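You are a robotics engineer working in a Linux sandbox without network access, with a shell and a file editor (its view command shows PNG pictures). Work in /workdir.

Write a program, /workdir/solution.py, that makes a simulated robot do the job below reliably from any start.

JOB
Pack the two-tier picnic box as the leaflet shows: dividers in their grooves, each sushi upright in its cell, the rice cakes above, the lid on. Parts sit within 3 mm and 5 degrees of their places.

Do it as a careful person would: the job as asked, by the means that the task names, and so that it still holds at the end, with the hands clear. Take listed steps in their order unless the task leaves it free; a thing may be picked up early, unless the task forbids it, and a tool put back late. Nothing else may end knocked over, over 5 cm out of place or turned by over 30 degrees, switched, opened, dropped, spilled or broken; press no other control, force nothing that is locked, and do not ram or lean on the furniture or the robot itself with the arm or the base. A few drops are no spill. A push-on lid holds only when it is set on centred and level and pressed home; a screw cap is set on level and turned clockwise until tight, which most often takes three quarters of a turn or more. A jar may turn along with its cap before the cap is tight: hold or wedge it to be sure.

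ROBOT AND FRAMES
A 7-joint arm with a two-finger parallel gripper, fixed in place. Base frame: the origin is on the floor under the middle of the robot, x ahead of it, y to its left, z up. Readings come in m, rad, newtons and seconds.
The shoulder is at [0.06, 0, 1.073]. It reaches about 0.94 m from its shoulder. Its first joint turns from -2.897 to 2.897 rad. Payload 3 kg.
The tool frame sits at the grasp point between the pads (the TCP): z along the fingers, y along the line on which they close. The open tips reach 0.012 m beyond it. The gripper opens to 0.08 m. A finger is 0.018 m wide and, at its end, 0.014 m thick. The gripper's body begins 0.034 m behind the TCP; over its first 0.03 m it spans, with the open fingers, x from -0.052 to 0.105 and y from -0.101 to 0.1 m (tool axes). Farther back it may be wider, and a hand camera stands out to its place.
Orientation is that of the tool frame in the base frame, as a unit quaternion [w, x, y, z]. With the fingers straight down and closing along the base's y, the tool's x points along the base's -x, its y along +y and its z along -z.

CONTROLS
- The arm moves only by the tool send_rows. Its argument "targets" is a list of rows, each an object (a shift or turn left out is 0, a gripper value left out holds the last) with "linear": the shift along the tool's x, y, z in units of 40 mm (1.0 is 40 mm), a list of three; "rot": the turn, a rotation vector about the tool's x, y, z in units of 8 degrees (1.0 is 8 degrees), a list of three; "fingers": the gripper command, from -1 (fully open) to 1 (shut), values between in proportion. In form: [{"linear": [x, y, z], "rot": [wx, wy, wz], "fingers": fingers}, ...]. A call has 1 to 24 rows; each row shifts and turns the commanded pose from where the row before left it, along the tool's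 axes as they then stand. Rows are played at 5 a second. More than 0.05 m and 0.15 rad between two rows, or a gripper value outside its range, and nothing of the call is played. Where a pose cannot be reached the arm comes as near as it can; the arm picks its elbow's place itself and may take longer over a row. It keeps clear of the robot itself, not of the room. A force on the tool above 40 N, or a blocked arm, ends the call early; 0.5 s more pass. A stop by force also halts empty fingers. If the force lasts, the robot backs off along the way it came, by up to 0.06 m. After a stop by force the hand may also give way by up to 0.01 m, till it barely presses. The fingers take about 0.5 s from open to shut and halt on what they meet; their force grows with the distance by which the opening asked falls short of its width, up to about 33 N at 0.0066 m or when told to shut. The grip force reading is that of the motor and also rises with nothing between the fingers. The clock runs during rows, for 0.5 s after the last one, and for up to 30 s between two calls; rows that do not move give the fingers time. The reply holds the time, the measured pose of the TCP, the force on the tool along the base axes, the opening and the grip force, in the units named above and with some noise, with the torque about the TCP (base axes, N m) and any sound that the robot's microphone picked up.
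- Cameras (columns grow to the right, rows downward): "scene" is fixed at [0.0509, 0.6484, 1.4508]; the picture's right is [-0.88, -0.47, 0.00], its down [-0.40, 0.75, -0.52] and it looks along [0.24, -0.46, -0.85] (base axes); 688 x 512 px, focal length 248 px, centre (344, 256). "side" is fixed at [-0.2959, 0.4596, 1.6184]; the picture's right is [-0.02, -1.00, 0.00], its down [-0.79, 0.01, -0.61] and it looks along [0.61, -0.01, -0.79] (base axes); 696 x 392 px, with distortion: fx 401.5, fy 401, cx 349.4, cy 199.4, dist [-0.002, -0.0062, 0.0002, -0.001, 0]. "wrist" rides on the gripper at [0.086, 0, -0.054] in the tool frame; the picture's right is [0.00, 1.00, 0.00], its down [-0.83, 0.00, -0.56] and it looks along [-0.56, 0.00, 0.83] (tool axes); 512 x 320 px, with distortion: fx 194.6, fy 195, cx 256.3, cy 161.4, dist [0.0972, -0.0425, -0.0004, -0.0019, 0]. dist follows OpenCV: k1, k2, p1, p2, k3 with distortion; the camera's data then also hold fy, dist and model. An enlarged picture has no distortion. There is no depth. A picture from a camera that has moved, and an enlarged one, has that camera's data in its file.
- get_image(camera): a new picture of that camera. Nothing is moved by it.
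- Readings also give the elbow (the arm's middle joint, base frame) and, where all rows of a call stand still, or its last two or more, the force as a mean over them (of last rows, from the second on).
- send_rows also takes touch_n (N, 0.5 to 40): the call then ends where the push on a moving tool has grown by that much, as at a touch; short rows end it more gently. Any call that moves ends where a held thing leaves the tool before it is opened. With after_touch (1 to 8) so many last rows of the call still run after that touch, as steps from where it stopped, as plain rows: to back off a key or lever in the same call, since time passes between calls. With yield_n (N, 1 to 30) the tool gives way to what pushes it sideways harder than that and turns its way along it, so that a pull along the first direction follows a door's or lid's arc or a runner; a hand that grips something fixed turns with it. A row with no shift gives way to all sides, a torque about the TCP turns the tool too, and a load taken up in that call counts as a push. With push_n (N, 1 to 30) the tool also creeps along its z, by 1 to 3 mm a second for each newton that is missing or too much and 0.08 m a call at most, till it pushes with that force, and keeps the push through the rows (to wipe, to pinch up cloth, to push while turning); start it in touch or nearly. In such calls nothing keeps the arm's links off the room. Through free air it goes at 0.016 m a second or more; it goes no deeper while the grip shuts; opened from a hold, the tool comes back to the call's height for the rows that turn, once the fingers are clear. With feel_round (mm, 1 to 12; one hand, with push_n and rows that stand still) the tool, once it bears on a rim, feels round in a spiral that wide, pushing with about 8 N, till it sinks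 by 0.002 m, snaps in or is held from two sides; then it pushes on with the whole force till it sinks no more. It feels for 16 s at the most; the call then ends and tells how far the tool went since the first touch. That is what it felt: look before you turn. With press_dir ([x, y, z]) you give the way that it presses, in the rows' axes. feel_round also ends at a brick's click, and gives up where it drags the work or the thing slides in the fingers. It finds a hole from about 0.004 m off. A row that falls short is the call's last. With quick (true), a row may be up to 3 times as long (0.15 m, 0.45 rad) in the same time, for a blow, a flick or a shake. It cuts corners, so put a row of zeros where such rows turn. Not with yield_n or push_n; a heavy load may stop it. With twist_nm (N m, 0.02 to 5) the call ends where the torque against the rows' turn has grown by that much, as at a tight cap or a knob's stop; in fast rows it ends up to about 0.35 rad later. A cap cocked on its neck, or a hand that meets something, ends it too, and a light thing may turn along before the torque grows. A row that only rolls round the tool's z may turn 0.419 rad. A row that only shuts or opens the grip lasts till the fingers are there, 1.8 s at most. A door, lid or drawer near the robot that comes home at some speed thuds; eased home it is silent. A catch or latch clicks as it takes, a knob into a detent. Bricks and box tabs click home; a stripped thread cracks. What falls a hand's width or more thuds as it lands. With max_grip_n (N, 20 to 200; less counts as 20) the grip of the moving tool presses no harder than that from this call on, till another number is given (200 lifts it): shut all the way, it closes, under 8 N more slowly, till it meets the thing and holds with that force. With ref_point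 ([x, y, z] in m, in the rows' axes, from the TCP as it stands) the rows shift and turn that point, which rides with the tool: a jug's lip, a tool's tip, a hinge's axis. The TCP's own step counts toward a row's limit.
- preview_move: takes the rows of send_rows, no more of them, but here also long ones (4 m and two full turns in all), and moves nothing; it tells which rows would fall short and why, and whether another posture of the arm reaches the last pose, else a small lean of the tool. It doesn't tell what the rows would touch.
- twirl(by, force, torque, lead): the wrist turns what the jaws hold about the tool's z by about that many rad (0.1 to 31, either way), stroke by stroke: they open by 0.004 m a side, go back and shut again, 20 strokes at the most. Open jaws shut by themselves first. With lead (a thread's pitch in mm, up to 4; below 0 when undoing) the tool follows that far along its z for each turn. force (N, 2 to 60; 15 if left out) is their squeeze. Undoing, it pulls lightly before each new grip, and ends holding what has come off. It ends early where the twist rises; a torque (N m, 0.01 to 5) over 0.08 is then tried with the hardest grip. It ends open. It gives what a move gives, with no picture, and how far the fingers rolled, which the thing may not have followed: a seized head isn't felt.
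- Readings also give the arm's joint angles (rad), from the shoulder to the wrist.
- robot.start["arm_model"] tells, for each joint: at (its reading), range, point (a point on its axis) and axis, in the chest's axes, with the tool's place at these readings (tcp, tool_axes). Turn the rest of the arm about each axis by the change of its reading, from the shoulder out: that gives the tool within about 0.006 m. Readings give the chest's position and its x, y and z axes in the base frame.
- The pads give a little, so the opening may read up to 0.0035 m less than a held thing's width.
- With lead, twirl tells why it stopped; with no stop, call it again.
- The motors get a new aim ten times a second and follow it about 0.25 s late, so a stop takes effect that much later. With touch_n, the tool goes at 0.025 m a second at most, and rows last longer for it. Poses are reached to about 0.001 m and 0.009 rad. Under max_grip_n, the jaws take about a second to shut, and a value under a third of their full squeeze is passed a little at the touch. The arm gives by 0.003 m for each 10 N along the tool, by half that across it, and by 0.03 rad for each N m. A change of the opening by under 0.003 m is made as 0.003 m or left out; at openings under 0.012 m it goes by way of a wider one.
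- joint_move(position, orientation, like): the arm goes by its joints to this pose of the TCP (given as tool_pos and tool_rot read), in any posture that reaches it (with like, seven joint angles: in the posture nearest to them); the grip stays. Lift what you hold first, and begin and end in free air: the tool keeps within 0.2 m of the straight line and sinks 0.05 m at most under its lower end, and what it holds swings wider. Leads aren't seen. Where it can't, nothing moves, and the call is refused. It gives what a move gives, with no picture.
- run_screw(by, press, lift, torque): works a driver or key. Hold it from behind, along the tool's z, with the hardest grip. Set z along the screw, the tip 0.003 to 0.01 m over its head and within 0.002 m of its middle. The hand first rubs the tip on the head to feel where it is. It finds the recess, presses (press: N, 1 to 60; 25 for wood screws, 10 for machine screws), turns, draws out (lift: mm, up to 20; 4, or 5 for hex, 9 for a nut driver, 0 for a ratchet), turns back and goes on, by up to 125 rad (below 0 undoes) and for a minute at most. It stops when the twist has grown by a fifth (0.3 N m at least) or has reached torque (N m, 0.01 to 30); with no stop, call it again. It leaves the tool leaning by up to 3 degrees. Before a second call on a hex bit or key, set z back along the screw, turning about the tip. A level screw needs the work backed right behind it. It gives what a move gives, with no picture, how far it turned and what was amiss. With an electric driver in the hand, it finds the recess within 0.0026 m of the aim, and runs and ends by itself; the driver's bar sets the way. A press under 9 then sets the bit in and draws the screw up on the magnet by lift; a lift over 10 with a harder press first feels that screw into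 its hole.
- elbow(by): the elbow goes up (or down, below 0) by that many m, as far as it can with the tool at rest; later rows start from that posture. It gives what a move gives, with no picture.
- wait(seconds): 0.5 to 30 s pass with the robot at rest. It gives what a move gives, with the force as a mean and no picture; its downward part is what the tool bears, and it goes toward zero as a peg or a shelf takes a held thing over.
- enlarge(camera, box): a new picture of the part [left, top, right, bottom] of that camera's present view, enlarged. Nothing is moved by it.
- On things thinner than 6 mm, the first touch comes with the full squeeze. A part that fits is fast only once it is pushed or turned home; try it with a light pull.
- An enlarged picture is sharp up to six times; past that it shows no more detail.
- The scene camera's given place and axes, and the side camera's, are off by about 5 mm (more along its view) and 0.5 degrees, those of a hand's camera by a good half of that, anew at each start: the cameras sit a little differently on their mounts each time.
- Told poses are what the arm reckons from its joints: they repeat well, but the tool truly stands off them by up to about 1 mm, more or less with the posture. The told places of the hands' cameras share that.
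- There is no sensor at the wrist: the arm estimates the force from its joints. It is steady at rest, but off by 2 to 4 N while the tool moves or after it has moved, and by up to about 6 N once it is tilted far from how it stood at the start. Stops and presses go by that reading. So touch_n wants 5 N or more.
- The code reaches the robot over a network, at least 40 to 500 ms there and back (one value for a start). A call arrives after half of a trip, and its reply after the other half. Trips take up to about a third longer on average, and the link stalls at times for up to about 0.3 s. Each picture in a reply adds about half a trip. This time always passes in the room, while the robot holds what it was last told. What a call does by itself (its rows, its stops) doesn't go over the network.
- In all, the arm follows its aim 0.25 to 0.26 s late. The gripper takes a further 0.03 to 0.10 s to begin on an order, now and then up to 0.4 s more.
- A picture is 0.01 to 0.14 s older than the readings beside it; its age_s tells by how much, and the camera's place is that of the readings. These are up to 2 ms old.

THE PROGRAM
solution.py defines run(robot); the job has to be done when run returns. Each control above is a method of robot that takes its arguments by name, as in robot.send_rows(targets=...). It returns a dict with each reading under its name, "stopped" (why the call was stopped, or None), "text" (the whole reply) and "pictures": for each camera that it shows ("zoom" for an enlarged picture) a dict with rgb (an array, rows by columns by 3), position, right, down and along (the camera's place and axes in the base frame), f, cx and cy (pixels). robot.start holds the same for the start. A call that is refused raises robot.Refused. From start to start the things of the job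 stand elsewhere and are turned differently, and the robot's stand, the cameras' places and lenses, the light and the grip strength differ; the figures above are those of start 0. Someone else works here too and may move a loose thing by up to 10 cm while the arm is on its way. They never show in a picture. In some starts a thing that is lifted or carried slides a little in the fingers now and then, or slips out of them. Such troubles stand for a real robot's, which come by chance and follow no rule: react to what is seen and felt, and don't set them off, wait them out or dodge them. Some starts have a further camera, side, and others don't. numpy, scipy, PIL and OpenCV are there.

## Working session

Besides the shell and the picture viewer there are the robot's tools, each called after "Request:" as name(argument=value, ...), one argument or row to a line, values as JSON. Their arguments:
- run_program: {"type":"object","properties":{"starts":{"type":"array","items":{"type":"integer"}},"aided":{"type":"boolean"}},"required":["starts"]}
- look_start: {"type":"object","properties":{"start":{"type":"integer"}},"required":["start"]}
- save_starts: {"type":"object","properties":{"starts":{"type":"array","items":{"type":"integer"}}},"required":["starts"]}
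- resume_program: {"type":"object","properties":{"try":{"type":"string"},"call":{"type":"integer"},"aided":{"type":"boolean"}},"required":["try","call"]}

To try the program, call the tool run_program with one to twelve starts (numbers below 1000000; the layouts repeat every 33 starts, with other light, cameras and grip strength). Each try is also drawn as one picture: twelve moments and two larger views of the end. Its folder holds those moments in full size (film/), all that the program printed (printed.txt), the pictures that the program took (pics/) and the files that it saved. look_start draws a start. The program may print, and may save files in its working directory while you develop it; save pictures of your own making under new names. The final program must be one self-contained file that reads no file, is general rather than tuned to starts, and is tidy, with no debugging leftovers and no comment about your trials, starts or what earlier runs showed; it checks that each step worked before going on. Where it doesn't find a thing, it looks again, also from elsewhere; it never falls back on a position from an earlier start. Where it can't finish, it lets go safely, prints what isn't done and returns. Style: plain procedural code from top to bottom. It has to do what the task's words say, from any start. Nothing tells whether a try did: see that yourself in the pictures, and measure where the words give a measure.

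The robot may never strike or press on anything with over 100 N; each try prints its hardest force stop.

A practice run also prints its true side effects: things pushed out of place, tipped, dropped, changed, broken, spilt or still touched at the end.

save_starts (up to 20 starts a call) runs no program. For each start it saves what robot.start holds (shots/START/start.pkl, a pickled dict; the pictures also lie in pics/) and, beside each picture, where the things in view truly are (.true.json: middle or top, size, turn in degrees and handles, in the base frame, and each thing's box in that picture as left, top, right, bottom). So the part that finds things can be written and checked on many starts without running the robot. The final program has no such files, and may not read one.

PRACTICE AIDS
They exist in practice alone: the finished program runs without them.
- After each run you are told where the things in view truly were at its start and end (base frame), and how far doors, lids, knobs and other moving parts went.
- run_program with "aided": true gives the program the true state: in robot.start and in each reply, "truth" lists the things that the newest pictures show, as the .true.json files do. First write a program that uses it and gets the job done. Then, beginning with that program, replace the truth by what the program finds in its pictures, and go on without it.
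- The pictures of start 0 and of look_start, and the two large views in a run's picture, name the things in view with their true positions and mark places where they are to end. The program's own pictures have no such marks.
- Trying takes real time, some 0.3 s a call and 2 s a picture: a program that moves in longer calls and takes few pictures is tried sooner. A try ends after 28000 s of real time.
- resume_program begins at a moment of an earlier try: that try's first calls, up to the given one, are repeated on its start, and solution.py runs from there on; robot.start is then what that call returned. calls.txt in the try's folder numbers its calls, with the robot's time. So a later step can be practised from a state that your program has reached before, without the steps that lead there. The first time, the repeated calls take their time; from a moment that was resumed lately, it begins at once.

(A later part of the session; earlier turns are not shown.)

```bash
cd /workdir; for s in 1 4 9 10; do grep TRIAL runs/011_start$s/log.txt | sed "s/^\[[^]]*p\([0-9]*\)\] TRIAL/s$s p\1/; s/ lean0//; s/ERR\[[^]]*\]//; s/drop[0-9.]* //; s/ sh[0-9.]*$//; s/  */ /g" | awk '{k=$3; c=(k=="pink"||k=="green")?"C":(k=="plum"||k=="cucumber")?"R":"D"; print c,$0}'; done > tmp/trials.txt; grep '^R' tmp/trials.txt | cut -c3-; grep '^C' tmp/trials.txt | cut -c3- | head -16; grep -E 'STOP|find_div' runs/011_start10/log.txt | grep -v 'left the' | cut -c1-200
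```

```text
s1 p103 cucumber tip16 rel38 31.5:29.3/4.3! up 31.9/0.0 tilt0 w 18.5x14.4>17.7x14.4 moved [ 0.1 -1.2]
s1 p106 cucumber tip16 rel38 31.5:31.9/0.6 up 31.9/0.0 tilt0 w 17.6x14.4>17.6x14.5 moved [-0.6 -0.3]
s1 p109 cucumber tip19 rel38 31.5:31.9/0.1 up 31.9/0.1 tilt0 w 17.6x14.6>17.6x14.6 moved [-0.3 -0.2]
s1 p115 plum tip16 rel38 35:34.8/0.0 32:32.1/0.9 up 32.1/1.2 w 19.7x15.3>19.7x15.3 moved [-0.2 -1.1]
s1 p118 plum tip16 rel38 35:35.1/0.1 32:32.2/0.5 up 32.2/0.2 w 19.7x15.3>19.7x15.4 moved [ 0.1 -0.3]
s1 p121 plum tip19 rel38 35:35.2/0.0 32:30.2/1.4 up 30.2/1.7 w 19.7x15.5>19.7x15.5 moved [ 0.4 -1.4]
s4 p65 plum tip16 rel38 35:35.0/0.1 32:32.2/0.0 up 32.2/0.8 w 19.9x15.2>19.9x15.2 moved [-0.3 0.6]
s4 p68 plum tip16 rel38 35:35.2/0.0 32:30.6/2.3 up 30.6/1.4 w 19.9x15.3>19.9x15.2 moved [-0.1 0.5]
s4 p71 plum tip19 rel38 35:34.6/0.0 32:31.8/0.5! up 31.8/1.4 w 19.8x15.4>19.8x15.4 moved [-0. 0.9]
s4 p77 cucumber tip16 rel38 33.5:33.8/0.1 30.5:29.9/2.0! up 29.9/1.8 tilt0 w 18.5x14.6>18.5x14.6 moved [0.1 1.5]
s4 p80 cucumber tip16 rel38 33.5:33.8/0.1 30.5:30.0/2.4! up 30.0/1.8 tilt0 w 18.6x14.6>18.6x14.7 moved [-0. 0.7]
s4 p83 cucumber tip19 rel38 33.5:34.0/0.0 30.5:30.5/2.0! up 30.5/1.5 tilt0 w 18.5x14.8>18.5x14.8 moved [0.2 0.5]
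s4 p134 cucumber tip16 rel38 36:36.0/0.1 33:33.2/0.3 30:29.9/2.3! up 29.8/2.3 tilt0 w 18.5x14.6>18.5x14.6 moved [0.6 0.6]
s4 p137 cucumber tip16 rel38 36:35.8/0.0 33:33.0/0.8 30:29.8/1.9! up 29.8/2.4 tilt0 w 18.5x14.6>18.5x14.5 moved [0. 0.7]
s4 p140 cucumber tip19 rel38 36:35.8/0.1 33:32.9/0.6 30:29.6/2.0! up 29.6/2.5 tilt0 w 18.5x14.7>18.4x14.8 moved [0.5 0.4]
s9 p86 cucumber tip16 rel38 31.5:31.0/0.0 up 31.5/0.8 tilt1 w 18.3x13.9>17.7x14.0 moved [0.5 0. ]
s9 p89 cucumber tip16 rel38 31.5:31.9/1.7 up 31.9/1.5 tilt0 w 17.7x13.9>17.6x14.0 moved [-0. 0.2]
s9 p92 cucumber tip19 rel38 31.5:31.9/0.5 up 31.9/0.0 tilt0 w 17.6x14.0>17.6x14.1 moved [-0.4 -0. ]
s9 p129 cucumber tip16 rel38 35:35.0/0.1 32:32.3/1.2 up 32.3/1.2 tilt0 w 18.6x14.1>18.5x14.1 moved [0. 0.2]
s9 p132 cucumber tip16 rel38 35:35.2/0.0 32:30.6/2.0 up 30.6/1.8 tilt0 w 18.5x14.1>18.5x14.1 moved [-0.2 0.6]
s9 p135 cucumber tip19 rel38 35:34.5/0.0 32:32.3/2.6 up 31.9/0.4 tilt0 w 18.5x14.2>18.5x14.3 moved [0.3 1.2]
s9 p156 plum tip16 rel38 33.5:34.1/0.1 30.5:30.6/1.2! up 30.6/1.2 w 19.7x14.2>19.7x14.3 moved [-0.2 -0.3]
s9 p159 plum tip16 rel38 33.5:33.4/0.0 30.5:30.4/1.7! up 30.4/0.9 w 19.6x14.2>19.7x14.2 moved [0.2 0.2]
s9 p162 plum tip19 rel38 33.5:33.4/0.0 30.5:30.8/1.1 up 30.8/1.3 w 19.6x14.4>19.7x14.4 moved [-0.4 0.1]
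s10 p111 plum tip16 rel38 35:35.0/0.1 32:32.2/0.8 up 32.2/0.9 w 19.6x14.4>19.7x14.4 moved [-0.1 0.4]
s10 p114 plum tip16 rel38 35:35.1/0.0 32:32.1/0.0 up 32.3/0.5 w 19.7x14.4>19.0x14.4 moved [-0.6 0.6]
s10 p117 plum tip19 rel38 35:35.3/0.0 32:32.3/1.0 up 32.3/0.1 w 19.0x14.6>19.0x14.6 moved [-0.5 0.4]
s10 p123 cucumber tip16 rel38 33.5:34.0/0.1 30.5:30.4/1.1! up 30.4/1.6 tilt0 w 18.4x14.2>18.5x14.3 moved [-0.1 0.5]
s10 p126 cucumber tip16 rel38 33.5:33.5/0.0 30.5:30.2/1.8! up 30.2/1.8 tilt0 w 18.4x14.2>18.5x14.3 moved [-0.4 -0. ]
s10 p129 cucumber tip19 rel38 33.5:33.3/0.8 30.5:30.7/1.1! up 30.7/2.1 tilt0 w 18.4x14.4>18.4x14.4 moved [0. 0.1]
s1 p28 green tip9 rel47 40.5:40.3/0.9! up 40.3/1.2 w 43.9x39.3>43.7x39.3 moved [-0.2 -1.1]
s1 p31 green tip9 rel47 40.5:40.6/1.5! up 40.6/1.5 w 43.6x39.2>43.9x39.5 moved [-0.1 -1.5]
s1 p40 pink tip9 rel47 43:42.6/0.6 40:40.0/1.7! up 40.0/1.3 w 43.0x38.8>43.2x39.0 moved [-0.1 -1. ]
s1 p43 pink tip9 rel47 43:43.2/0.3 40:39.5/1.6! up 39.6/1.6 w 43.3x39.0>43.1x39.0 moved [ 0.2 -1.8]
s1 p49 pink tip9 rel47 44.5:44.6/0.0 41.5:41.9/0.1 38.5:38.4/1.7! up 38.4/1.8 w 43.2x38.9>43.1x38.8 moved [ 0.1 -1. ]
s1 p52 pink tip9 rel47 44.5:44.3/0.0 41.5:41.5/0.6! 38.5:39.0/1.9 up 39.0/1.7 w 43.2x38.8>43.1x38.8 moved [ 0.4 -1.2]
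s4 p32 pink tip9 rel47 40.5:40.4/1.5! up 40.4/2.1 w 43.7x39.5>43.6x39.4 moved [0.2 1.2]
s4 p35 pink tip9 rel47 40.5:40.8/2.0 up 40.8/1.1 w 43.8x39.5>43.6x39.4 moved [-0. 1.4]
s4 p41 green tip9 rel47 43:43.0/0.5 40:39.5/2.3! up 39.4/2.0 w 44.0x39.8>44.1x39.8 moved [-0.1 2.3]
s4 p44 green tip9 rel47 43:44.2/0.0 40:39.7/0.1! up 40.1/1.6 w 44.0x39.8>43.5x39.8 moved [0.1 1.3]
s9 p28 green tip9 rel47 40.5:40.5/1.1! up 40.5/0.7 w 43.8x38.9>43.7x38.8 moved [-0.1 0.1]
s9 p31 green tip9 rel47 40.5:40.9/1.1 up 40.9/1.1 w 43.7x38.8>43.7x38.8 moved [-0.2 -1.9]
s9 p37 pink tip9 rel47 43:42.9/0.8 40:39.6/2.3! up 39.6/1.6 w 42.0x38.7>37.2x42.8 moved [ 9.8 -9.4]
s9 p40 pink tip9 rel47 43:42.7/0.0 40:39.8/1.5 up 39.8/0.6 w 37.7x42.6>37.8x42.4 moved [ 0.5 -0.9]
s9 p47 green tip9 rel47 44.5:44.9/0.1 41.5:40.7/1.3! 38.5:38.5/2.5! up 38.5/2.0 w 43.7x38.9>43.6x38.8 moved [-0.3 -0.1]
s9 p50 green tip9 rel47 44.5:44.4/0.1 41.5:41.8/1.1 38.5:38.5/2.4! up 38.5/2.2 w 43.7x38.9>43.7x38.9 moved [ 0.6 -0.8]
[  53.5 c31 p16]  find_dividers -> ['long', 'long', 'short', 'short', 'plain'] (0.3s)
[ 164.1 c124 p44] STOP send_rows 3 {} stopped in row 1: the force on the tool passed its limit at 40 N (the readings are from after the stop); the c F [ 1.4 -0.2 -2.1]
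```

```bash
cd /workdir && grep '^D' tmp/trials.txt | cut -c3- | sed 's/salmon/sal/; s/ moved//; s/x[0-9.]*>/>/; s/x[0-9.]* \[/ [/'
```

```text
s1 p58 egg tip10.5 rel37 29:29.6/3.0 up 29.6/2.5 tilt1 w 35.5>35.5 [-0.3 -0.7]
s1 p61 egg tip10.5 rel44 29:29.3/3.3 up 29.3/2.7 tilt1 w 35.5>35.6 [-0.3 -0.5]
s1 p64 egg tip13 rel37 29:29.5/0.7! up 29.3/0.2 tilt0 w 35.5>31.9 [-0.9 -1.1]
s1 p67 egg tip15.5 rel37 29:29.3/0.1 up 29.3/0.0 tilt0 w 31.8>31.8 [ 0.7 -1.4]
s1 p73 sal tip10.5 rel37 31:31.3/0.8 up 31.3/0.8 tilt2 w 35.2>35.1 [-0. -0.9]
s1 p76 sal tip10.5 rel44 31:28.5/3.0! up 31.5/0.1 tilt0 w 35.1>35.2 [ 0.1 -0. ]
s1 p79 sal tip13 rel37 31:30.8/1.3! up 30.7/0.0 tilt0 w 35.2>33.4 [-0.2 -1.2]
s1 p82 sal tip15.5 rel37 31:30.8/0.7 up 30.8/0.6 tilt1 w 33.3>33.3 [ 0.1 -1. ]
s1 p88 tuna tip10.5 rel37 34:33.8/0.1 31:31.1/1.1! up 31.1/1.1 tilt1 w 35.3>35.2 [ 0.2 -0.5]
s1 p91 tuna tip10.5 rel44 34:34.1/0.2 31:31.5/0.9 up 31.5/1.0 tilt0 w 35.2>35.2 [0.6 0.1]
s1 p94 tuna tip13 rel37 34:34.5/0.0 31:29.5/1.8 up 29.6/1.9 tilt1 w 35.2>35.3 [ 0.1 -0.6]
s1 p97 tuna tip15.5 rel37 34:33.5/0.2 31:30.7/0.1! up 30.8/0.7 tilt0 w 35.2>35.2 [-0.1 -0.3]
s1 p130 sal tip10.5 rel37 35:35.0/0.1 32:32.2/0.5 29:28.9/3.0! up 28.9/2.6 tilt1 w 35.2>35.2 [ 0.1 -1.2]
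s1 p133 sal tip10.5 rel44 35:34.8/0.1 32:32.1/1.3! 29:28.9/2.9! up 28.9/2.8 tilt1 w 35.2>35.1 [-0. -0.4]
s1 p136 sal tip13 rel37 35:34.8/0.1 32:32.0/0.3 29:29.6/2.6 up 29.6/2.5 tilt1 w 35.2>35.2 [-0.1 -0.2]
s1 p139 sal tip15.5 rel37 35:34.6/0.1 32:31.7/1.0 29:29.3/1.6 up 29.3/2.2 tilt1 w 35.1>35.1 [0.3 0.1]
s1 p146 egg tip10.5 rel37 33:33.1/0.7 30:29.6/2.0! up 29.6/2.5 tilt0 w 34.9>34.9 [-0.3 -0. ]
s1 p149 egg tip10.5 rel44 33:32.8/0.8 30:30.2/1.6 up 30.2/2.1 tilt0 w 34.9>34.8 [ 0.5 -0.3]
s1 p152 egg tip13 rel37 33:33.3/0.2 30:29.8/1.6! up 29.8/1.5 tilt0 w 34.8>34.8 [ 0.3 -0.4]
s1 p155 egg tip15.5 rel37 33:32.8/0.0 30:30.2/0.9! up 30.2/1.2 tilt0 w 34.8>34.8 [-0.1 -0.3]
s4 p50 egg tip10.5 rel37 35:35.0/0.1 32:32.2/0.6 29:29.2/2.9! up 29.2/3.0 tilt0 w 35.4>35.5 [0.2 1.5]
s4 p53 egg tip10.5 rel44 35:35.0/0.0 32:32.3/1.2 29:29.2/2.8! up 29.2/3.0 tilt0 w 35.5>35.5 [-0.2 1.1]
s4 p56 egg tip13 rel37 35:35.0/0.1 32:31.9/0.5 29:28.7/3.0! up 28.7/2.5 tilt0 w 35.4>34.7 [0.1 0.7]
s4 p59 egg tip15.5 rel37 35:34.7/0.0 32:31.9/0.5 29:28.6/2.1! up 28.6/2.1 tilt0 w 34.8>34.8 [-0.5 2. ]
s4 p89 sal tip10.5 rel37 33:34.1/0.1 30:28.3/3.3! up 30.4/0.0 tilt0 w 36.2>33.0 [0.1 0.6]
s4 p92 sal tip10.5 rel44 33:33.4/0.1 30:31.1/0.2 up 31.1/0.0 tilt0 w 32.9>33.0 [0.6 0.8]
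s4 p95 sal tip13 rel37 33:33.1/0.0 30:30.4/0.5 up 30.4/1.0 tilt1 w 32.9>32.9 [0.3 0.5]
s4 p98 sal tip15.5 rel37 33:33.4/0.2 30:30.4/0.0 up 30.4/0.0 tilt0 w 33.0>32.9 [ 0.4 -0. ]
s4 p104 egg tip10.5 rel37 29:29.8/2.0 up 29.8/2.0 tilt1 w 34.9>35.1 [0.2 1.2]
s4 p107 egg tip10.5 rel44 29:29.4/1.8 up 29.4/2.1 tilt2 w 35.0>35.0 [-0.1 1.4]
s4 p110 egg tip13 rel37 29:28.9/2.6! up 29.0/3.0 tilt1 w 34.9>35.0 [-0.6 0.1]
s4 p113 egg tip15.5 rel37 29:29.4/1.7 up 29.5/1.6 tilt0 w 35.0>35.0 [-0. -0.8]
s4 p119 tuna tip10.5 rel37 31:31.4/1.2 up 31.4/1.3 tilt1 w 34.7>34.7 [-0.1 0.5]
s4 p122 tuna tip10.5 rel44 31:30.4/2.1! up 30.4/2.3 tilt0 w 34.8>34.7 [-0.1 0.7]
s4 p125 tuna tip13 rel37 31:30.2/1.9! up 30.2/1.5 tilt1 w 34.7>34.7 [ 1.1 -3.8]
s4 p128 tuna tip15.5 rel37 31:29.5/1.4 up 29.4/2.1 tilt0 w 34.6>34.7 [-0.2 0.1]
s4 p147 sal tip10.5 rel37 34:33.7/1.0 31:31.1/0.7! up 31.1/1.7 tilt0 w 35.0>35.0 [-0.3 -0.2]
s4 p150 sal tip10.5 rel44 34:34.1/0.2 31:31.4/1.2 up 31.4/1.6 tilt0 w 35.0>35.0 [-0.1 -0.1]
s4 p153 sal tip13 rel37 34:34.6/0.0 31:30.4/1.9! up 30.4/1.8 tilt0 w 34.9>35.0 [-0.6 1.2]
s4 p156 sal tip15.5 rel37 34:34.3/0.0 31:30.1/2.0! up 30.1/1.2 tilt0 w 35.0>34.9 [-0. 0.1]
s9 p56 tuna tip10.5 rel37 29:29.7/3.0 up 29.7/2.0 tilt1 w 35.0>35.0 [0.2 0.3]
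s9 p59 tuna tip10.5 rel44 29:29.7/2.3 up 29.7/2.6 tilt0 w 35.0>35.0 [-0.4 0.2]
s9 p62 tuna tip13 rel37 29:29.5/2.0 up 29.5/2.3 tilt1 w 35.0>35.0 [-0.4 0.6]
s9 p65 tuna tip15.5 rel37 29:29.0/2.5 up 29.0/2.0! tilt0 w 35.0>35.0 [0.1 0.2]
s9 p71 egg tip10.5 rel37 31:31.5/0.9 up 31.5/0.9 tilt0 w 34.9>34.9 [ 1.1 -0. ]
s9 p74 egg tip10.5 rel44 31:29.0/3.8! up 32.1/0.0 tilt0 w 34.8>34.9 [-0.4 0. ]
s9 p77 egg tip13 rel37 31:31.5/1.4 up 31.5/1.2 tilt0 w 34.8>34.9 [-0.1 -0.1]
s9 p80 egg tip15.5 rel37 31:31.5/0.1 up 31.2/0.0 tilt0 w 34.9>34.0 [0.1 0.3]
s9 p98 tuna tip10.5 rel37 34:33.9/0.1 31:31.5/1.6 up 31.5/1.2 tilt0 w 34.7>34.7 [-0.4 0.3]
s9 p101 tuna tip10.5 rel44 34:34.3/0.0 31:30.4/2.0! up 30.4/1.9 tilt0 w 34.6>34.7 [-0.1 0.8]
s9 p104 tuna tip13 rel37 34:34.3/0.1 31:30.8/0.1! up 30.8/0.1 tilt0 w 34.6>33.2 [-2.2 -0.4]
s9 p107 tuna tip15.5 rel37 34:33.7/0.1 31:30.8/0.8 up 30.8/0.9 tilt0 w 33.1>33.3 [-0.5 0.7]
s9 p113 sal tip10.5 rel37 35:35.0/0.0 32:32.1/0.6 29:29.3/3.0 up 29.3/2.3 tilt0 w 35.2>35.1 [0.3 0.4]
s9 p116 sal tip10.5 rel44 35:35.2/0.0 32:30.8/1.4 29:29.5/2.2! up 29.7/2.5 tilt0 w 35.1>35.1 [0.2 0.7]
s9 p119 sal tip13 rel37 35:34.5/0.1 32:31.9/0.6! 29:29.3/0.0! up 29.3/0.0 tilt0 w 35.1>33.3 [0.5 0.5]
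s9 p122 sal tip15.5 rel37 35:35.2/0.0 32:32.1/0.2 29:29.3/0.0! up 28.8/0.1 tilt0 w 33.2>33.1 [1.8 0.4]
s9 p141 sal tip10.5 rel37 33:33.0/0.5 30:29.9/2.5! up 29.9/2.5 tilt0 w 35.1>34.9 [0.1 0.3]
s9 p144 sal tip10.5 rel44 33:33.0/0.2 30:29.7/2.1! up 29.7/2.3 tilt1 w 35.0>35.0 [0.3 0.7]
s9 p147 sal tip13 rel37 33:33.0/0.3 30:29.7/1.8! up 29.7/1.9 tilt1 w 35.0>35.0 [-0.3 2.7]
s9 p150 sal tip15.5 rel37 33:32.8/0.2 30:30.4/2.0 up 30.4/1.4 tilt1 w 34.9>35.0 [-0.5 0.8]
s10 p46 sal tip10.5 rel37 35:35.1/0.1! 32:32.3/0.4 29:29.0/3.0! up 29.0/2.8 tilt0 w 36.0>36.0 [-0.5 0.9]
s10 p49 sal tip10.5 rel44 35:35.0/0.0 32:32.2/1.0 29:28.8/3.5! up 28.8/3.4 tilt0 w 35.9>36.1 [-0.5 1.9]
s10 p52 sal tip13 rel37 35:34.9/0.2 32:32.1/0.8 29:28.8/3.2! up 28.8/3.2 tilt1 w 35.9>35.9 [-0.6 0.6]
s10 p55 sal tip15.5 rel37 35:34.9/0.1 32:31.9/0.3 29:28.6/2.7! up 28.6/2.7 tilt1 w 35.8>36.0 [-0.5 0.7]
s10 p61 egg tip10.5 rel37 33:32.8/0.6 30:30.2/2.2 up 30.2/1.7 tilt1 w 35.4>35.3 [0.4 0.8]
s10 p64 egg tip10.5 rel44 33:33.2/0.0 30:29.8/1.9! up 29.8/2.4 tilt3 w 35.3>35.3 [-0.3 3.7]
s10 p67 egg tip13 rel37 33:32.9/1.0 30:29.5/2.0! up 29.5/2.1 tilt0 w 35.3>35.3 [-0.1 0.8]
s10 p70 egg tip15.5 rel37 33:33.5/0.1 30:30.0/1.4! up 30.0/1.9 tilt0 w 35.2>35.3 [-0.4 0.6]
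s10 p81 sal tip10.5 rel37 29:29.5/2.6 up 29.5/2.1 tilt1 w 35.3>35.2 [0.3 1.6]
s10 p84 sal tip10.5 rel44 29:29.3/2.4 up 29.3/2.8 tilt0 w 35.2>35.1 [0.1 1. ]
s10 p87 sal tip13 rel37 29:29.0/1.8! up 29.3/2.8 tilt0 w 35.1>35.0 [0.6 0.2]
s10 p90 sal tip15.5 rel37 29:29.0/4.9! up 29.4/0.1 tilt0 w 35.1>31.8 [-0.6 1.7]
s10 p96 egg tip10.5 rel37 31:31.4/1.1 up 31.4/0.5 tilt1 w 35.1>34.9 [0.4 1.8]
s10 p99 egg tip10.5 rel44 31:29.8/1.6! up 29.8/2.0 tilt2 w 35.0>35.0 [0.1 1. ]
s10 p102 egg tip13 rel37 31:31.1/1.1! up 31.1/1.3 tilt1 w 35.0>34.9 [0.5 0.3]
s10 p105 egg tip15.5 rel37 31:31.4/0.6 up 31.4/0.8 tilt1 w 35.0>35.1 [-0.7 0.7]
s10 p135 tuna tip10.5 rel37 34:33.6/0.0 31:30.9/1.2! up 30.9/1.2 tilt0 w 34.5>34.3 [0.5 0.2]
s10 p138 tuna tip10.5 rel44 34:33.9/0.0 31:31.2/1.3 up 31.2/1.9 tilt0 w 34.4>34.4 [-0.1 0.4]
s10 p141 tuna tip13 rel37 34:34.2/0.1 31:28.6/3.4! up 31.5/0.0 tilt0 w 34.4>34.3 [ 0.4 -0.5]
s10 p144 tuna tip15.5 rel37 34:34.4/0.1 31:29.3/1.4 up 29.3/1.4 tilt1 w 34.3>34.4 [1.4 0.6]
```

```bash
cd /workdir && ls && wc -l dev/p*.py && cat dev/build.sh && cat dev/p1.py dev/p2.py
```

```text
__pycache__
dev
pics
runs
shots
solution.py
start0
tmp
  206 dev/p1.py
  254 dev/p2.py
  182 dev/p3.py
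  117 dev/p4.py
  229 dev/p5.py
  289 dev/p6.py
  309 dev/p7.py
 1586 total
#!/bin/sh
cd /workdir; cat dev/p[1-9].py > solution.py
for x in "$@"; do cat dev/$x.py >> solution.py; done
python3 -m py_compile solution.py && wc -l solution.py
"""Packs the two-tier picnic box in the order of its leaflet, guided by the wrist camera."""
from dataclasses import dataclass
from itertools import combinations, product
from types import SimpleNamespace

import cv2
import numpy as np
from scipy.ndimage import binary_closing, gaussian_filter1d, label, map_coordinates, minimum_filter1d
from scipy.signal import find_peaks
from scipy.spatial.transform import Rotation

MM = 0.001
DEG = np.pi / 180
UP = np.array([0.0, 0.0, 1.0])

# The arm and the hand.
DOWN = np.diag([-1.0, 1.0, -1.0])
WRIST_BACK, WRIST_ASIDE, WRIST_RADIUS = 0.207, 0.088, 0.068
WRIST_NEAR, WRIST_FAR = 0.225, 0.711
TWIST_MIN, TWIST_MAX = -102 * DEG, 192 * DEG
FULL_OPENING = 0.08

# What is known of the robot and the table at present.
now = SimpleNamespace()


class Trouble(Exception):
    """A step has not worked."""


# ---------------------------------------------------------------- geometry

def turn(vector):
    return Rotation.from_rotvec(vector).as_matrix()


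def turn_vector(matrix):
    return Rotation.from_matrix(matrix).as_rotvec()


def spin(angle):
    c, s = np.cos(angle), np.sin(angle)
    return np.array([[c, -s, 0.0], [s, c, 0.0], [0.0, 0.0, 1.0]])


def unit(vector):
    return vector / np.maximum(np.linalg.norm(vector, axis=-1, keepdims=True), 1e-12)


def length(vector):
    return float(np.linalg.norm(vector))


def bearing(vector):
    return float(np.arctan2(vector[1], vector[0]))


def wrap(angle, period=2 * np.pi):
    return (angle + period / 2) % period - period / 2


def angle_between(a, b):
    return float(np.arctan2(length(np.cross(a, b)), np.dot(a, b)))


def shortest_turn(a, b):
    """The turn vector that takes the direction a to the direction b."""
    return unit(np.cross(a, b) + [1e-12, 0, 0]) * angle_between(a, b)


def pose(position, rotation):
    matrix = np.eye(4)
    matrix[:3, :3], matrix[:3, 3] = rotation, position
    return matrix


def apply(matrix, points):
    return np.asarray(points, float) @ matrix[:3, :3].T + matrix[:3, 3]


def inverse(matrix):
    return pose(-matrix[:3, :3].T @ matrix[:3, 3], matrix[:3, :3].T)


def raised(matrix, height):
    return pose(matrix[:3, 3] + height * UP, matrix[:3, :3])


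def nudged(matrix, change):
    """A pose shifted and turned along its own axes by six numbers."""
    return matrix @ pose(change[:3], turn(change[3:6]))


def hand(heading, lean=0.0):
    """Fingers down, the camera looking toward heading; a lean points the fingers that way too."""
    return spin(heading) @ DOWN @ turn([0.0, -lean, 0.0])


# ---------------------------------------------------------------- moving the arm

def keep(reply):
    """Note the readings of a reply and return why its call was stopped, if it was."""
    w, x, y, z = reply['tool_rot']
    now.tool = pose(reply['tool_pos'], Rotation.from_quat([x, y, z, w]).as_matrix())
    now.opening, now.squeeze = reply['opening'], reply['gripper_force']
    now.force, now.joints = np.array(reply['ft_force']), np.array(reply['joint angles'])
    return reply['stopped']


def hand_boxes(opening):
    """The hand as boxes (low and high corner), mirrored in the tool's y; the first four are a finger."""
    gap = opening / 2 / MM
    return np.array([
        [[-9, gap, -6], [9, gap + 14, 12]],
        [[-10.5, gap, -13], [10.5, gap + 17.5, -6]],
        [[-10.5, gap, -18], [10.5, gap + 21, -13]],
        [[-10.5, gap, -34], [10.5, gap + 24.5, -18]],
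        [[-32, -102, -105], [32, 102, -34]],
        [[-53, -18, -100], [0, 18, -48]],
        [[0, -17, -80], [106, 17, -35]],
        [[-50, -50, -270], [50, 50, -100]]]) * MM


def wrist_state(tools):
    """For tool poses: the wrist's distance from the shoulder, the hand's twist, and the wrist's place."""
    x, z = tools[..., :3, 0], tools[..., :3, 2]
    out = tools[..., :3, 3] - WRIST_BACK * z - now.shoulder
    aside = unit(out - z * np.sum(out * z, -1, keepdims=True))
    twist = np.arctan2(np.sum(np.cross(aside, x) * z, -1), -np.sum(aside * x, -1))
    middle = (TWIST_MIN + TWIST_MAX) / 2
    wrist = out - WRIST_ASIDE * aside
    return np.linalg.norm(wrist, axis=-1), middle + wrap(twist - middle), now.shoulder + wrist


def within_reach(tool):
    """The pose, moved toward or away from the robot as far as the arm needs."""
    tool = tool.copy()
    for _ in range(4):
        distance = wrist_state(tool)[0]
        excess = distance - np.clip(distance, WRIST_NEAR, WRIST_FAR)
        tool[:2, 3] -= 1.05 * excess * unit((tool[:3, 3] - now.shoulder)[:2])
    return tool


def line(start, end, step=0.045):
    """Poses from start to end, a row apart; the hand turns the way that its last joint allows."""
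    tilts, headings = [], []
    for tool in (start, end):
        tilts.append(shortest_turn(-UP, tool[:3, 2]))
        heading = bearing(-turn(-tilts[-1]) @ tool[:3, 0])
        nearly = bearing(tool[:3, 3] - now.shoulder) + wrist_state(tool)[1]
        headings.append(nearly + wrap(heading - nearly))
    swing = abs(headings[1] - headings[0]) + length(tilts[1] - tilts[0])
    count = max(1, int(np.ceil(max(length(end[:3, 3] - start[:3, 3]) / step, swing / 0.14))))
    shares = np.arange(1, count + 1) / count
    if count > 1:
        shares = np.r_[0.4 / count, 0.4 / count + shares * (1 - 0.8 / count), 1.0]
    return [pose(start[:3, 3] + s * (end[:3, 3] - start[:3, 3]),
                 turn(tilts[0] + s * (tilts[1] - tilts[0]))
                 @ hand(headings[0] + s * (headings[1] - headings[0]))) for s in shares]


def finger_command(opening):
    return float(np.clip(1 - 2 * opening / FULL_OPENING, -1, 1))


def follow(tools, opening=None, **options):
    """Send the tool through these poses. Returns why it stopped early, or None."""
    rows, last = [], now.tool
    for tool in tools:
        change = inverse(last) @ tool
        shift, swing = change[:3, 3], turn_vector(change[:3, :3])
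        parts = max(1, int(np.ceil(max(length(shift) / 0.049, length(swing) / 0.148))))
        for done in range(parts):
            along = turn(-swing * done / parts) @ shift / parts
            rows.append({'linear': (along / 0.04).tolist(), 'rot': (swing / parts / (8 * DEG)).tolist()})
        last = tool
    if opening is not None:
        rows[0]['fingers'] = finger_command(opening)
    for first in range(0, len(rows), 24):
        stopped = keep(now.robot.send_rows(targets=rows[first:first + 24], **options))
        if stopped:
            return stopped
    return None


def miss(tool):
    """How far the tool is from a pose, in m and in rad."""
    change = inverse(now.tool) @ tool
    return length(change[:3, 3]), length(turn_vector(change[:3, :3]))


def settle(tool, near=0.5 * MM, square=0.5 * DEG, tries=3):
    """Correct what the joints' friction leaves of a move."""
    for _ in range(tries):
        distance, angle = miss(tool)
        if distance < near and angle < square:
            break
        stopped = follow(line(now.tool, tool, 0.02))
        if stopped:
            return stopped
    return None


def set_opening(opening, rows=1):
    return keep(now.robot.send_rows(targets=[{'fingers': finger_command(opening)}] * rows))


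# ---------------------------------------------------------------- pictures

# Ranges of hue (degrees, with the width of their soft ends), saturation and brightness; the table is
# a neutral grey of brightness 1.
COLOURS = {
    'red': ((-4, 13, 5), (0.5, 2), (0.1, 9)),
    'tuna': ((-28, 13, 6), (0.42, 2), (0.1, 9)),
    'salmon': ((12, 28, 6), (0.48, 2), (0.25, 9)),
    'egg': ((38.5, 62, 7), (0.57, 2), (0.25, 9)),
    'gold': ((39, 62, 6), (0.34, 2), (0.12, 9)),
    'wood': ((22, 62, 5), (0.22, 2), (0.15, 9)),
    'pink': ((-66, -7, 8), (0.15, 0.5), (0.55, 9)),
    'green': ((66, 140, 12), (0.2, 2), (0.2, 9)),
    'plum': ((-80, -20, 10), (0.24, 2), (0.15, 1.2)),
    'white': ((-200, 400, 1), (-1, 0.22), (0.5, 9)),
    'black': ((-200, 400, 1), (-1, 0.6), (-1, 0.33)),
}


def balance(raws):
    """Gains that turn the pale table in these pictures into a grey of brightness 1."""
    colours = np.vstack([raw['rgb'][::3, ::3].reshape(-1, 3) for raw in raws]).astype(float)
    most, least = colours.max(1), colours.min(1)
    pale = colours[(most > 60) & (most < 245) & (most - least < 0.36 * most)]
    if len(pale) < 100:
        return np.full(3, 1 / 130)
    return 1 / (np.median(pale / pale.mean(1, keepdims=True), 0) * np.median(pale.mean(1)))


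def develop(raw, gains, on_hand):
    axes = Rotation.from_matrix(np.column_stack([raw['right'], raw['down'], raw['along']])).as_matrix()
    rgb = cv2.GaussianBlur((raw['rgb'] * gains).astype(np.float32), (0, 0), 0.7)
    picture = SimpleNamespace(
        rgb=rgb, hsv=cv2.cvtColor(rgb, cv2.COLOR_RGB2HSV), told=pose(raw['position'], axes), on_hand=on_hand,
        focal=np.array([raw['f'], raw.get('fy', raw['f'])]), centre=np.array([raw['cx'], raw['cy']]) - 0.5,
        dist=np.array(raw.get('dist', np.zeros(5)), float), size=np.array(rgb.shape[1::-1]),
        tool=now.tool, opening=now.opening, open_view=np.ones(rgb.shape[:2], np.uint8), maps={})
    if on_hand:
        for side in (1, -1):
            for low, high in hand_boxes(now.opening)[:4]:
                cover(picture, apply(now.tool, corners(low, high) * [1, side, 1]), picture.open_view, 0)
    return picture


def corners(low, high):
    return np.array([[x, y, z] for x in (low[0], high[0]) for y in (low[1], high[1]) for z in (low[2], high[2])])


def camera(picture):
    return picture.told @ now.correction if picture.on_hand else picture.told


def project(picture, points, eye=None):
    """Pixel places and depths of points."""
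    local = apply(inverse(camera(picture) if eye is None else eye), points)
    depth = np.maximum(local[..., 2], 1e-3)
    x, y = local[..., 0] / depth, local[..., 1] / depth
    k1, k2, p1, p2, k3 = picture.dist
    r2 = np.minimum(x * x + y * y, 2.6)
    gain = 1 + r2 * (k1 + r2 * (k2 + r2 * k3))
    if p1 or p2:
        x, y = np.clip(x, -3, 3), np.clip(y, -3, 3)
    flat = np.stack([x * gain + 2 * p1 * x * y + p2 * (r2 + 2 * x * x),
                     y * gain + 2 * p2 * x * y + p1 * (r2 + 2 * y * y)], -1)
    return flat * picture.focal + picture.centre, depth


def rays(picture, spots):
    flat = (np.asarray(spots, float).reshape(-1, 1, 2) - picture.centre) / picture.focal
    flat = cv2.undistortPoints(flat, np.eye(3), picture.dist).reshape(-1, 2)
    return unit(np.c_[flat, np.ones(len(flat))] @ camera(picture)[:3, :3].T)


def onto_level(picture, spots, height):
    """Where the rays through these pixels meet a level plane."""
    origin, ways = camera(picture)[:3, 3], rays(picture, spots)
    return origin + ways * (height - origin[2]) / np.minimum(ways[:, 2:], -0.05)


def cover(picture, points, mask, value):
    """Paint the convex outline of some points into a mask."""
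    spots = np.clip(project(picture, points)[0], -4000, 4000)
    cv2.fillConvexPoly(mask, cv2.convexHull(np.round(spots).astype(np.int32)), value)


def sample(image, spots):
    return map_coordinates(image, [spots[..., 1], spots[..., 0]], order=1)


def in_view(picture, points):
    return sample(picture.open_view, project(picture, points)[0]) > 0


def likeness(picture, colour):
    """A map, from 0 to 1, of how well each pixel matches a colour."""
    if colour not in picture.maps:
        if colour == 'redness':
            value = 1.5 * (picture.rgb[..., 0] - picture.rgb[..., 1])
        elif colour == 'yellowness':
            value = 3 * (picture.rgb[..., 1] - picture.rgb[..., 2])
        elif colour == 'darkness':
            value = -0.8 * np.log(picture.hsv[..., 2] + 0.2)
        else:
            hue, saturation, brightness = COLOURS[colour]
            value = 1.0
            for channel, (low, high, soft) in (((picture.hsv[..., 0] + 120) % 360 - 120, hue),
                                               (picture.hsv[..., 1], (*saturation, 0.14)),
                                               (picture.hsv[..., 2], (*brightness, 0.12))):
                value = value * np.clip(np.minimum(channel - low, high - channel) / soft + 0.5, 0, 1)
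        picture.maps[colour] = value.astype(np.float32)
    return picture.maps[colour]


def blobs(picture, mask, least=12):
    """Outlines of the patches of a mask, each with whether it is wholly in view."""
    clear = cv2.erode(picture.open_view, np.ones((3, 3), np.uint8), borderValue=0)
    found = cv2.findContours(mask.astype(np.uint8) & picture.open_view, cv2.RETR_EXTERNAL, cv2.CHAIN_APPROX_NONE)[0]
    return [(c[:, 0], clear[c[:, 0, 1], c[:, 0, 0]].all()) for c in found if cv2.contourArea(c) >= least]


def take(points=None):
    """A wrist picture; with points, enlarged to show just them."""
    if points is not None:
        spots = project(now.lens, points, now.tool @ now.mount @ now.correction)[0]
        low, high = np.maximum(spots.min(0), 0), np.minimum(spots.max(0), now.lens.size)
        half = now.lens.size * max(np.max((high - low) / now.lens.size), 1 / 6) / 2
        if np.all(high > low) and half[0] < 0.43 * now.lens.size[0]:
            middle = np.clip((low + high) / 2, half, now.lens.size - half)
            reply = now.robot.enlarge(camera='wrist', box=np.r_[middle - half, middle + half].astype(int).tolist())
            return develop(reply['pictures']['zoom'], now.gains, True)
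    return develop(now.robot.get_image(camera='wrist')['pictures']['wrist'], now.gains, True)


# ---------------------------------------------------------------- fitting models to edges

def edge(start, end, colour, spacing=4 * MM):
    """A straight model edge; seen from the camera, the colour lies to its left."""
    start, end = np.asarray(start, float), np.asarray(end, float)
    count = max(2, round(length(end - start) / spacing))
    shares = (np.arange(count)[:, None] + 0.5) / count
    return start + shares * (end - start), np.tile(unit(end - start), (count, 1)), colour


def circle(radius, height, colour=None, count=40):
    angles = np.arange(count) * 2 * np.pi / count
    c, s = np.cos(angles), np.sin(angles)
    return np.c_[radius * c, radius * s, np.full(count, height)], np.c_[-s, c, 0 * c], colour


def rectangle(half, height, colour, spacing=4 * MM):
    ring = [[half[0] * x, half[1] * y, height] for x, y in ((1, -1), (1, 1), (-1, 1), (-1, -1))]
    return [edge(ring[i - 1], ring[i], colour, spacing) for i in range(4)]


def silhouette(body, eye, colour, spacing=2 * MM):
    """The outline of a convex body, given by points, as seen from the eye."""
    view = turn(shortest_turn(body.mean(0) - eye, UP))
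    local = (body - eye) @ view.T
    flat = (local[:, :2] / np.maximum(local[:, 2:], 1e-3)).astype(np.float32)
    ring = body[cv2.convexHull(flat, clockwise=True, returnPoints=False)[:, 0]]
    ring = np.vstack([ring, ring[:1]])
    walked = np.r_[0, np.cumsum(np.linalg.norm(np.diff(ring, axis=0), axis=1))]
    stops = np.arange(spacing / 2, walked[-1], spacing)
    behind, points, ahead = (np.column_stack([np.interp(stops + step, walked, axis) for axis in ring.T])
                             for step in (-0.2 * MM, 0, 0.2 * MM))
    return points, unit(ahead - behind), colour


def part(edges, chosen):
    return edges[0][chosen], edges[1][chosen], edges[2]


def trace(picture, points, tangents, colour, reach):
    """Search across model edges for where a colour begins.

    Returns the places found, the unit normals, which of them count, and which could be seen at all."""
    spots, depth = project(picture, points)
    along = unit(project(picture, points + 0.2 * MM * tangents)[0] - spots)
    inward = along[:, ::-1] * [1, -1]
    width = np.clip(reach * picture.focal[0] / np.median(depth), 2, 70)
    steps = np.arange(-np.ceil(width) - 3, np.ceil(width) + 3.1, 0.5)
    grid = (spots[:, None, None] + steps[None, :, None, None] * inward[:, None, None]
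            + np.array([-1.5, 0, 1.5])[None, None, :, None] * along[:, None, None])
    profile = sample(likeness(picture, colour), grid).mean(2)
    shown = minimum_filter1d(sample(picture.open_view, grid[:, :, 1]), 11, axis=1) > 0
    rise = (gaussian_filter1d(profile, 2.0, axis=1, order=1) * shown)[:, 4:-4]
    before, peak, after, steps = rise[:, :-2], rise[:, 1:-1], rise[:, 2:], steps[5:-5]
    merit = peak * (peak >= np.maximum(before, after)) * (1 - 0.4 * (steps / width) ** 2)
    best = np.arange(len(points)), merit.argmax(1)
    offset = steps + 0.25 * (before - after) / np.minimum(before - 2 * peak + after, -1e-9)
    good, visible = merit[best] > 0.016, shown[:, len(shown[0]) // 2]
    return spots + np.where(good, offset[best], 0)[:, None] * inward, inward, good & visible, visible


def pad_edges(picture):
    """The outline of the dark finger pads, in the base frame."""
    gap, edges = picture.opening / 2 / MM, []
    for side in (1, -1):
        left, right = sorted([side * (gap + 2), side * (gap + 8)])
        flank = [[8.45, side * (gap + 9.55), -4], [8.45, side * (gap + 9.55), 7]][::side]
        for ends in ([[8.45, right, 9.65], [8.45, left, 9.65]], [[-8.45, left, -5.6], [-8.45, right, -5.6]], flank):
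            edges.append(edge(*apply(picture.tool, np.array(ends) * MM), 'darkness', 0.25 * MM))
    return edges


def match_edges(picture, edges, place, reach):
    """Trace a model's edges. Returns the matches, and how many points could be seen at all."""
    matches, possible = [], 0
    for colour in {colour for points, _, colour in edges if len(points)}:
        points, tangents = (np.vstack([e[i] for e in edges if e[2] == colour]) for i in (0, 1))
        found, inward, good, visible = trace(picture, apply(place, points), tangents @ place[:3, :3].T, colour, reach)
        matches.append((picture, points[good], found[good], inward[good]))
        possible += visible.sum()
    return matches, possible


def fit(pictures, model, start, spread, reaches, pads=()):
    """Move a model from a starting pose till its edges lie on those in the pictures.

    model(eye) lists the edges as seen from a place in the model's own frame; spread says how far each
    of the pose's six numbers may stray. With pictures of the finger pads, the camera's seat on the hand
    is fitted too. Returns the pose and the share of the edges that match."""
    spread = np.maximum(np.r_[spread, [4 * MM] * 3 + [0.6 * DEG] * 3 if pads else []], 1e-7)
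    change, correction, share = np.zeros(len(spread)), now.correction, 0.0

    def errors(change):
        place, parts = nudged(start, change), []
        for picture, points, found, inward in matches:
            eye = picture.told @ nudged(correction, change[6:]) if pads else None
            fixed = any(picture is other for other in pads)
            spots, depth = project(picture, points if fixed else apply(place, points), eye)
            parts.append(np.sum((spots - found) * inward, 1) * depth / picture.focal[0])
        return np.concatenate(parts)

    for reach in reaches:
        place = nudged(start, change)
        traced = [match_edges(picture, model(apply(inverse(place), camera(picture)[:3, 3])), place, reach)
                  for picture in pictures]
        traced += [match_edges(picture, pad_edges(picture), np.eye(4), min(reach, 5 * MM)) for picture in pads]
        matches = [match for found, _ in traced for match in found]
        if sum(len(match[1]) for match in matches) < 8:
            return place, 0.0
        for _ in range(3):
            error = errors(change)
            slopes = np.column_stack([(errors(change + 1e-5 * step) - error) / 1e-5 for step in np.eye(len(change))])
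            weights = 1 / (1 + (error / max(reach / 4, 0.3 * MM)) ** 2) / MM ** 2
            change = change - np.linalg.solve(slopes.T @ (weights[:, None] * slopes) + np.diag(spread ** -2),
                                              slopes.T @ (weights * error) + change / spread ** 2)
        if pads:
            now.correction = nudged(correction, change[6:])
        share = np.sum(np.abs(errors(change)) < max(reaches[-1] / 2, 0.7 * MM)) / sum(count for _, count in traced)
    return nudged(start, change), share
```

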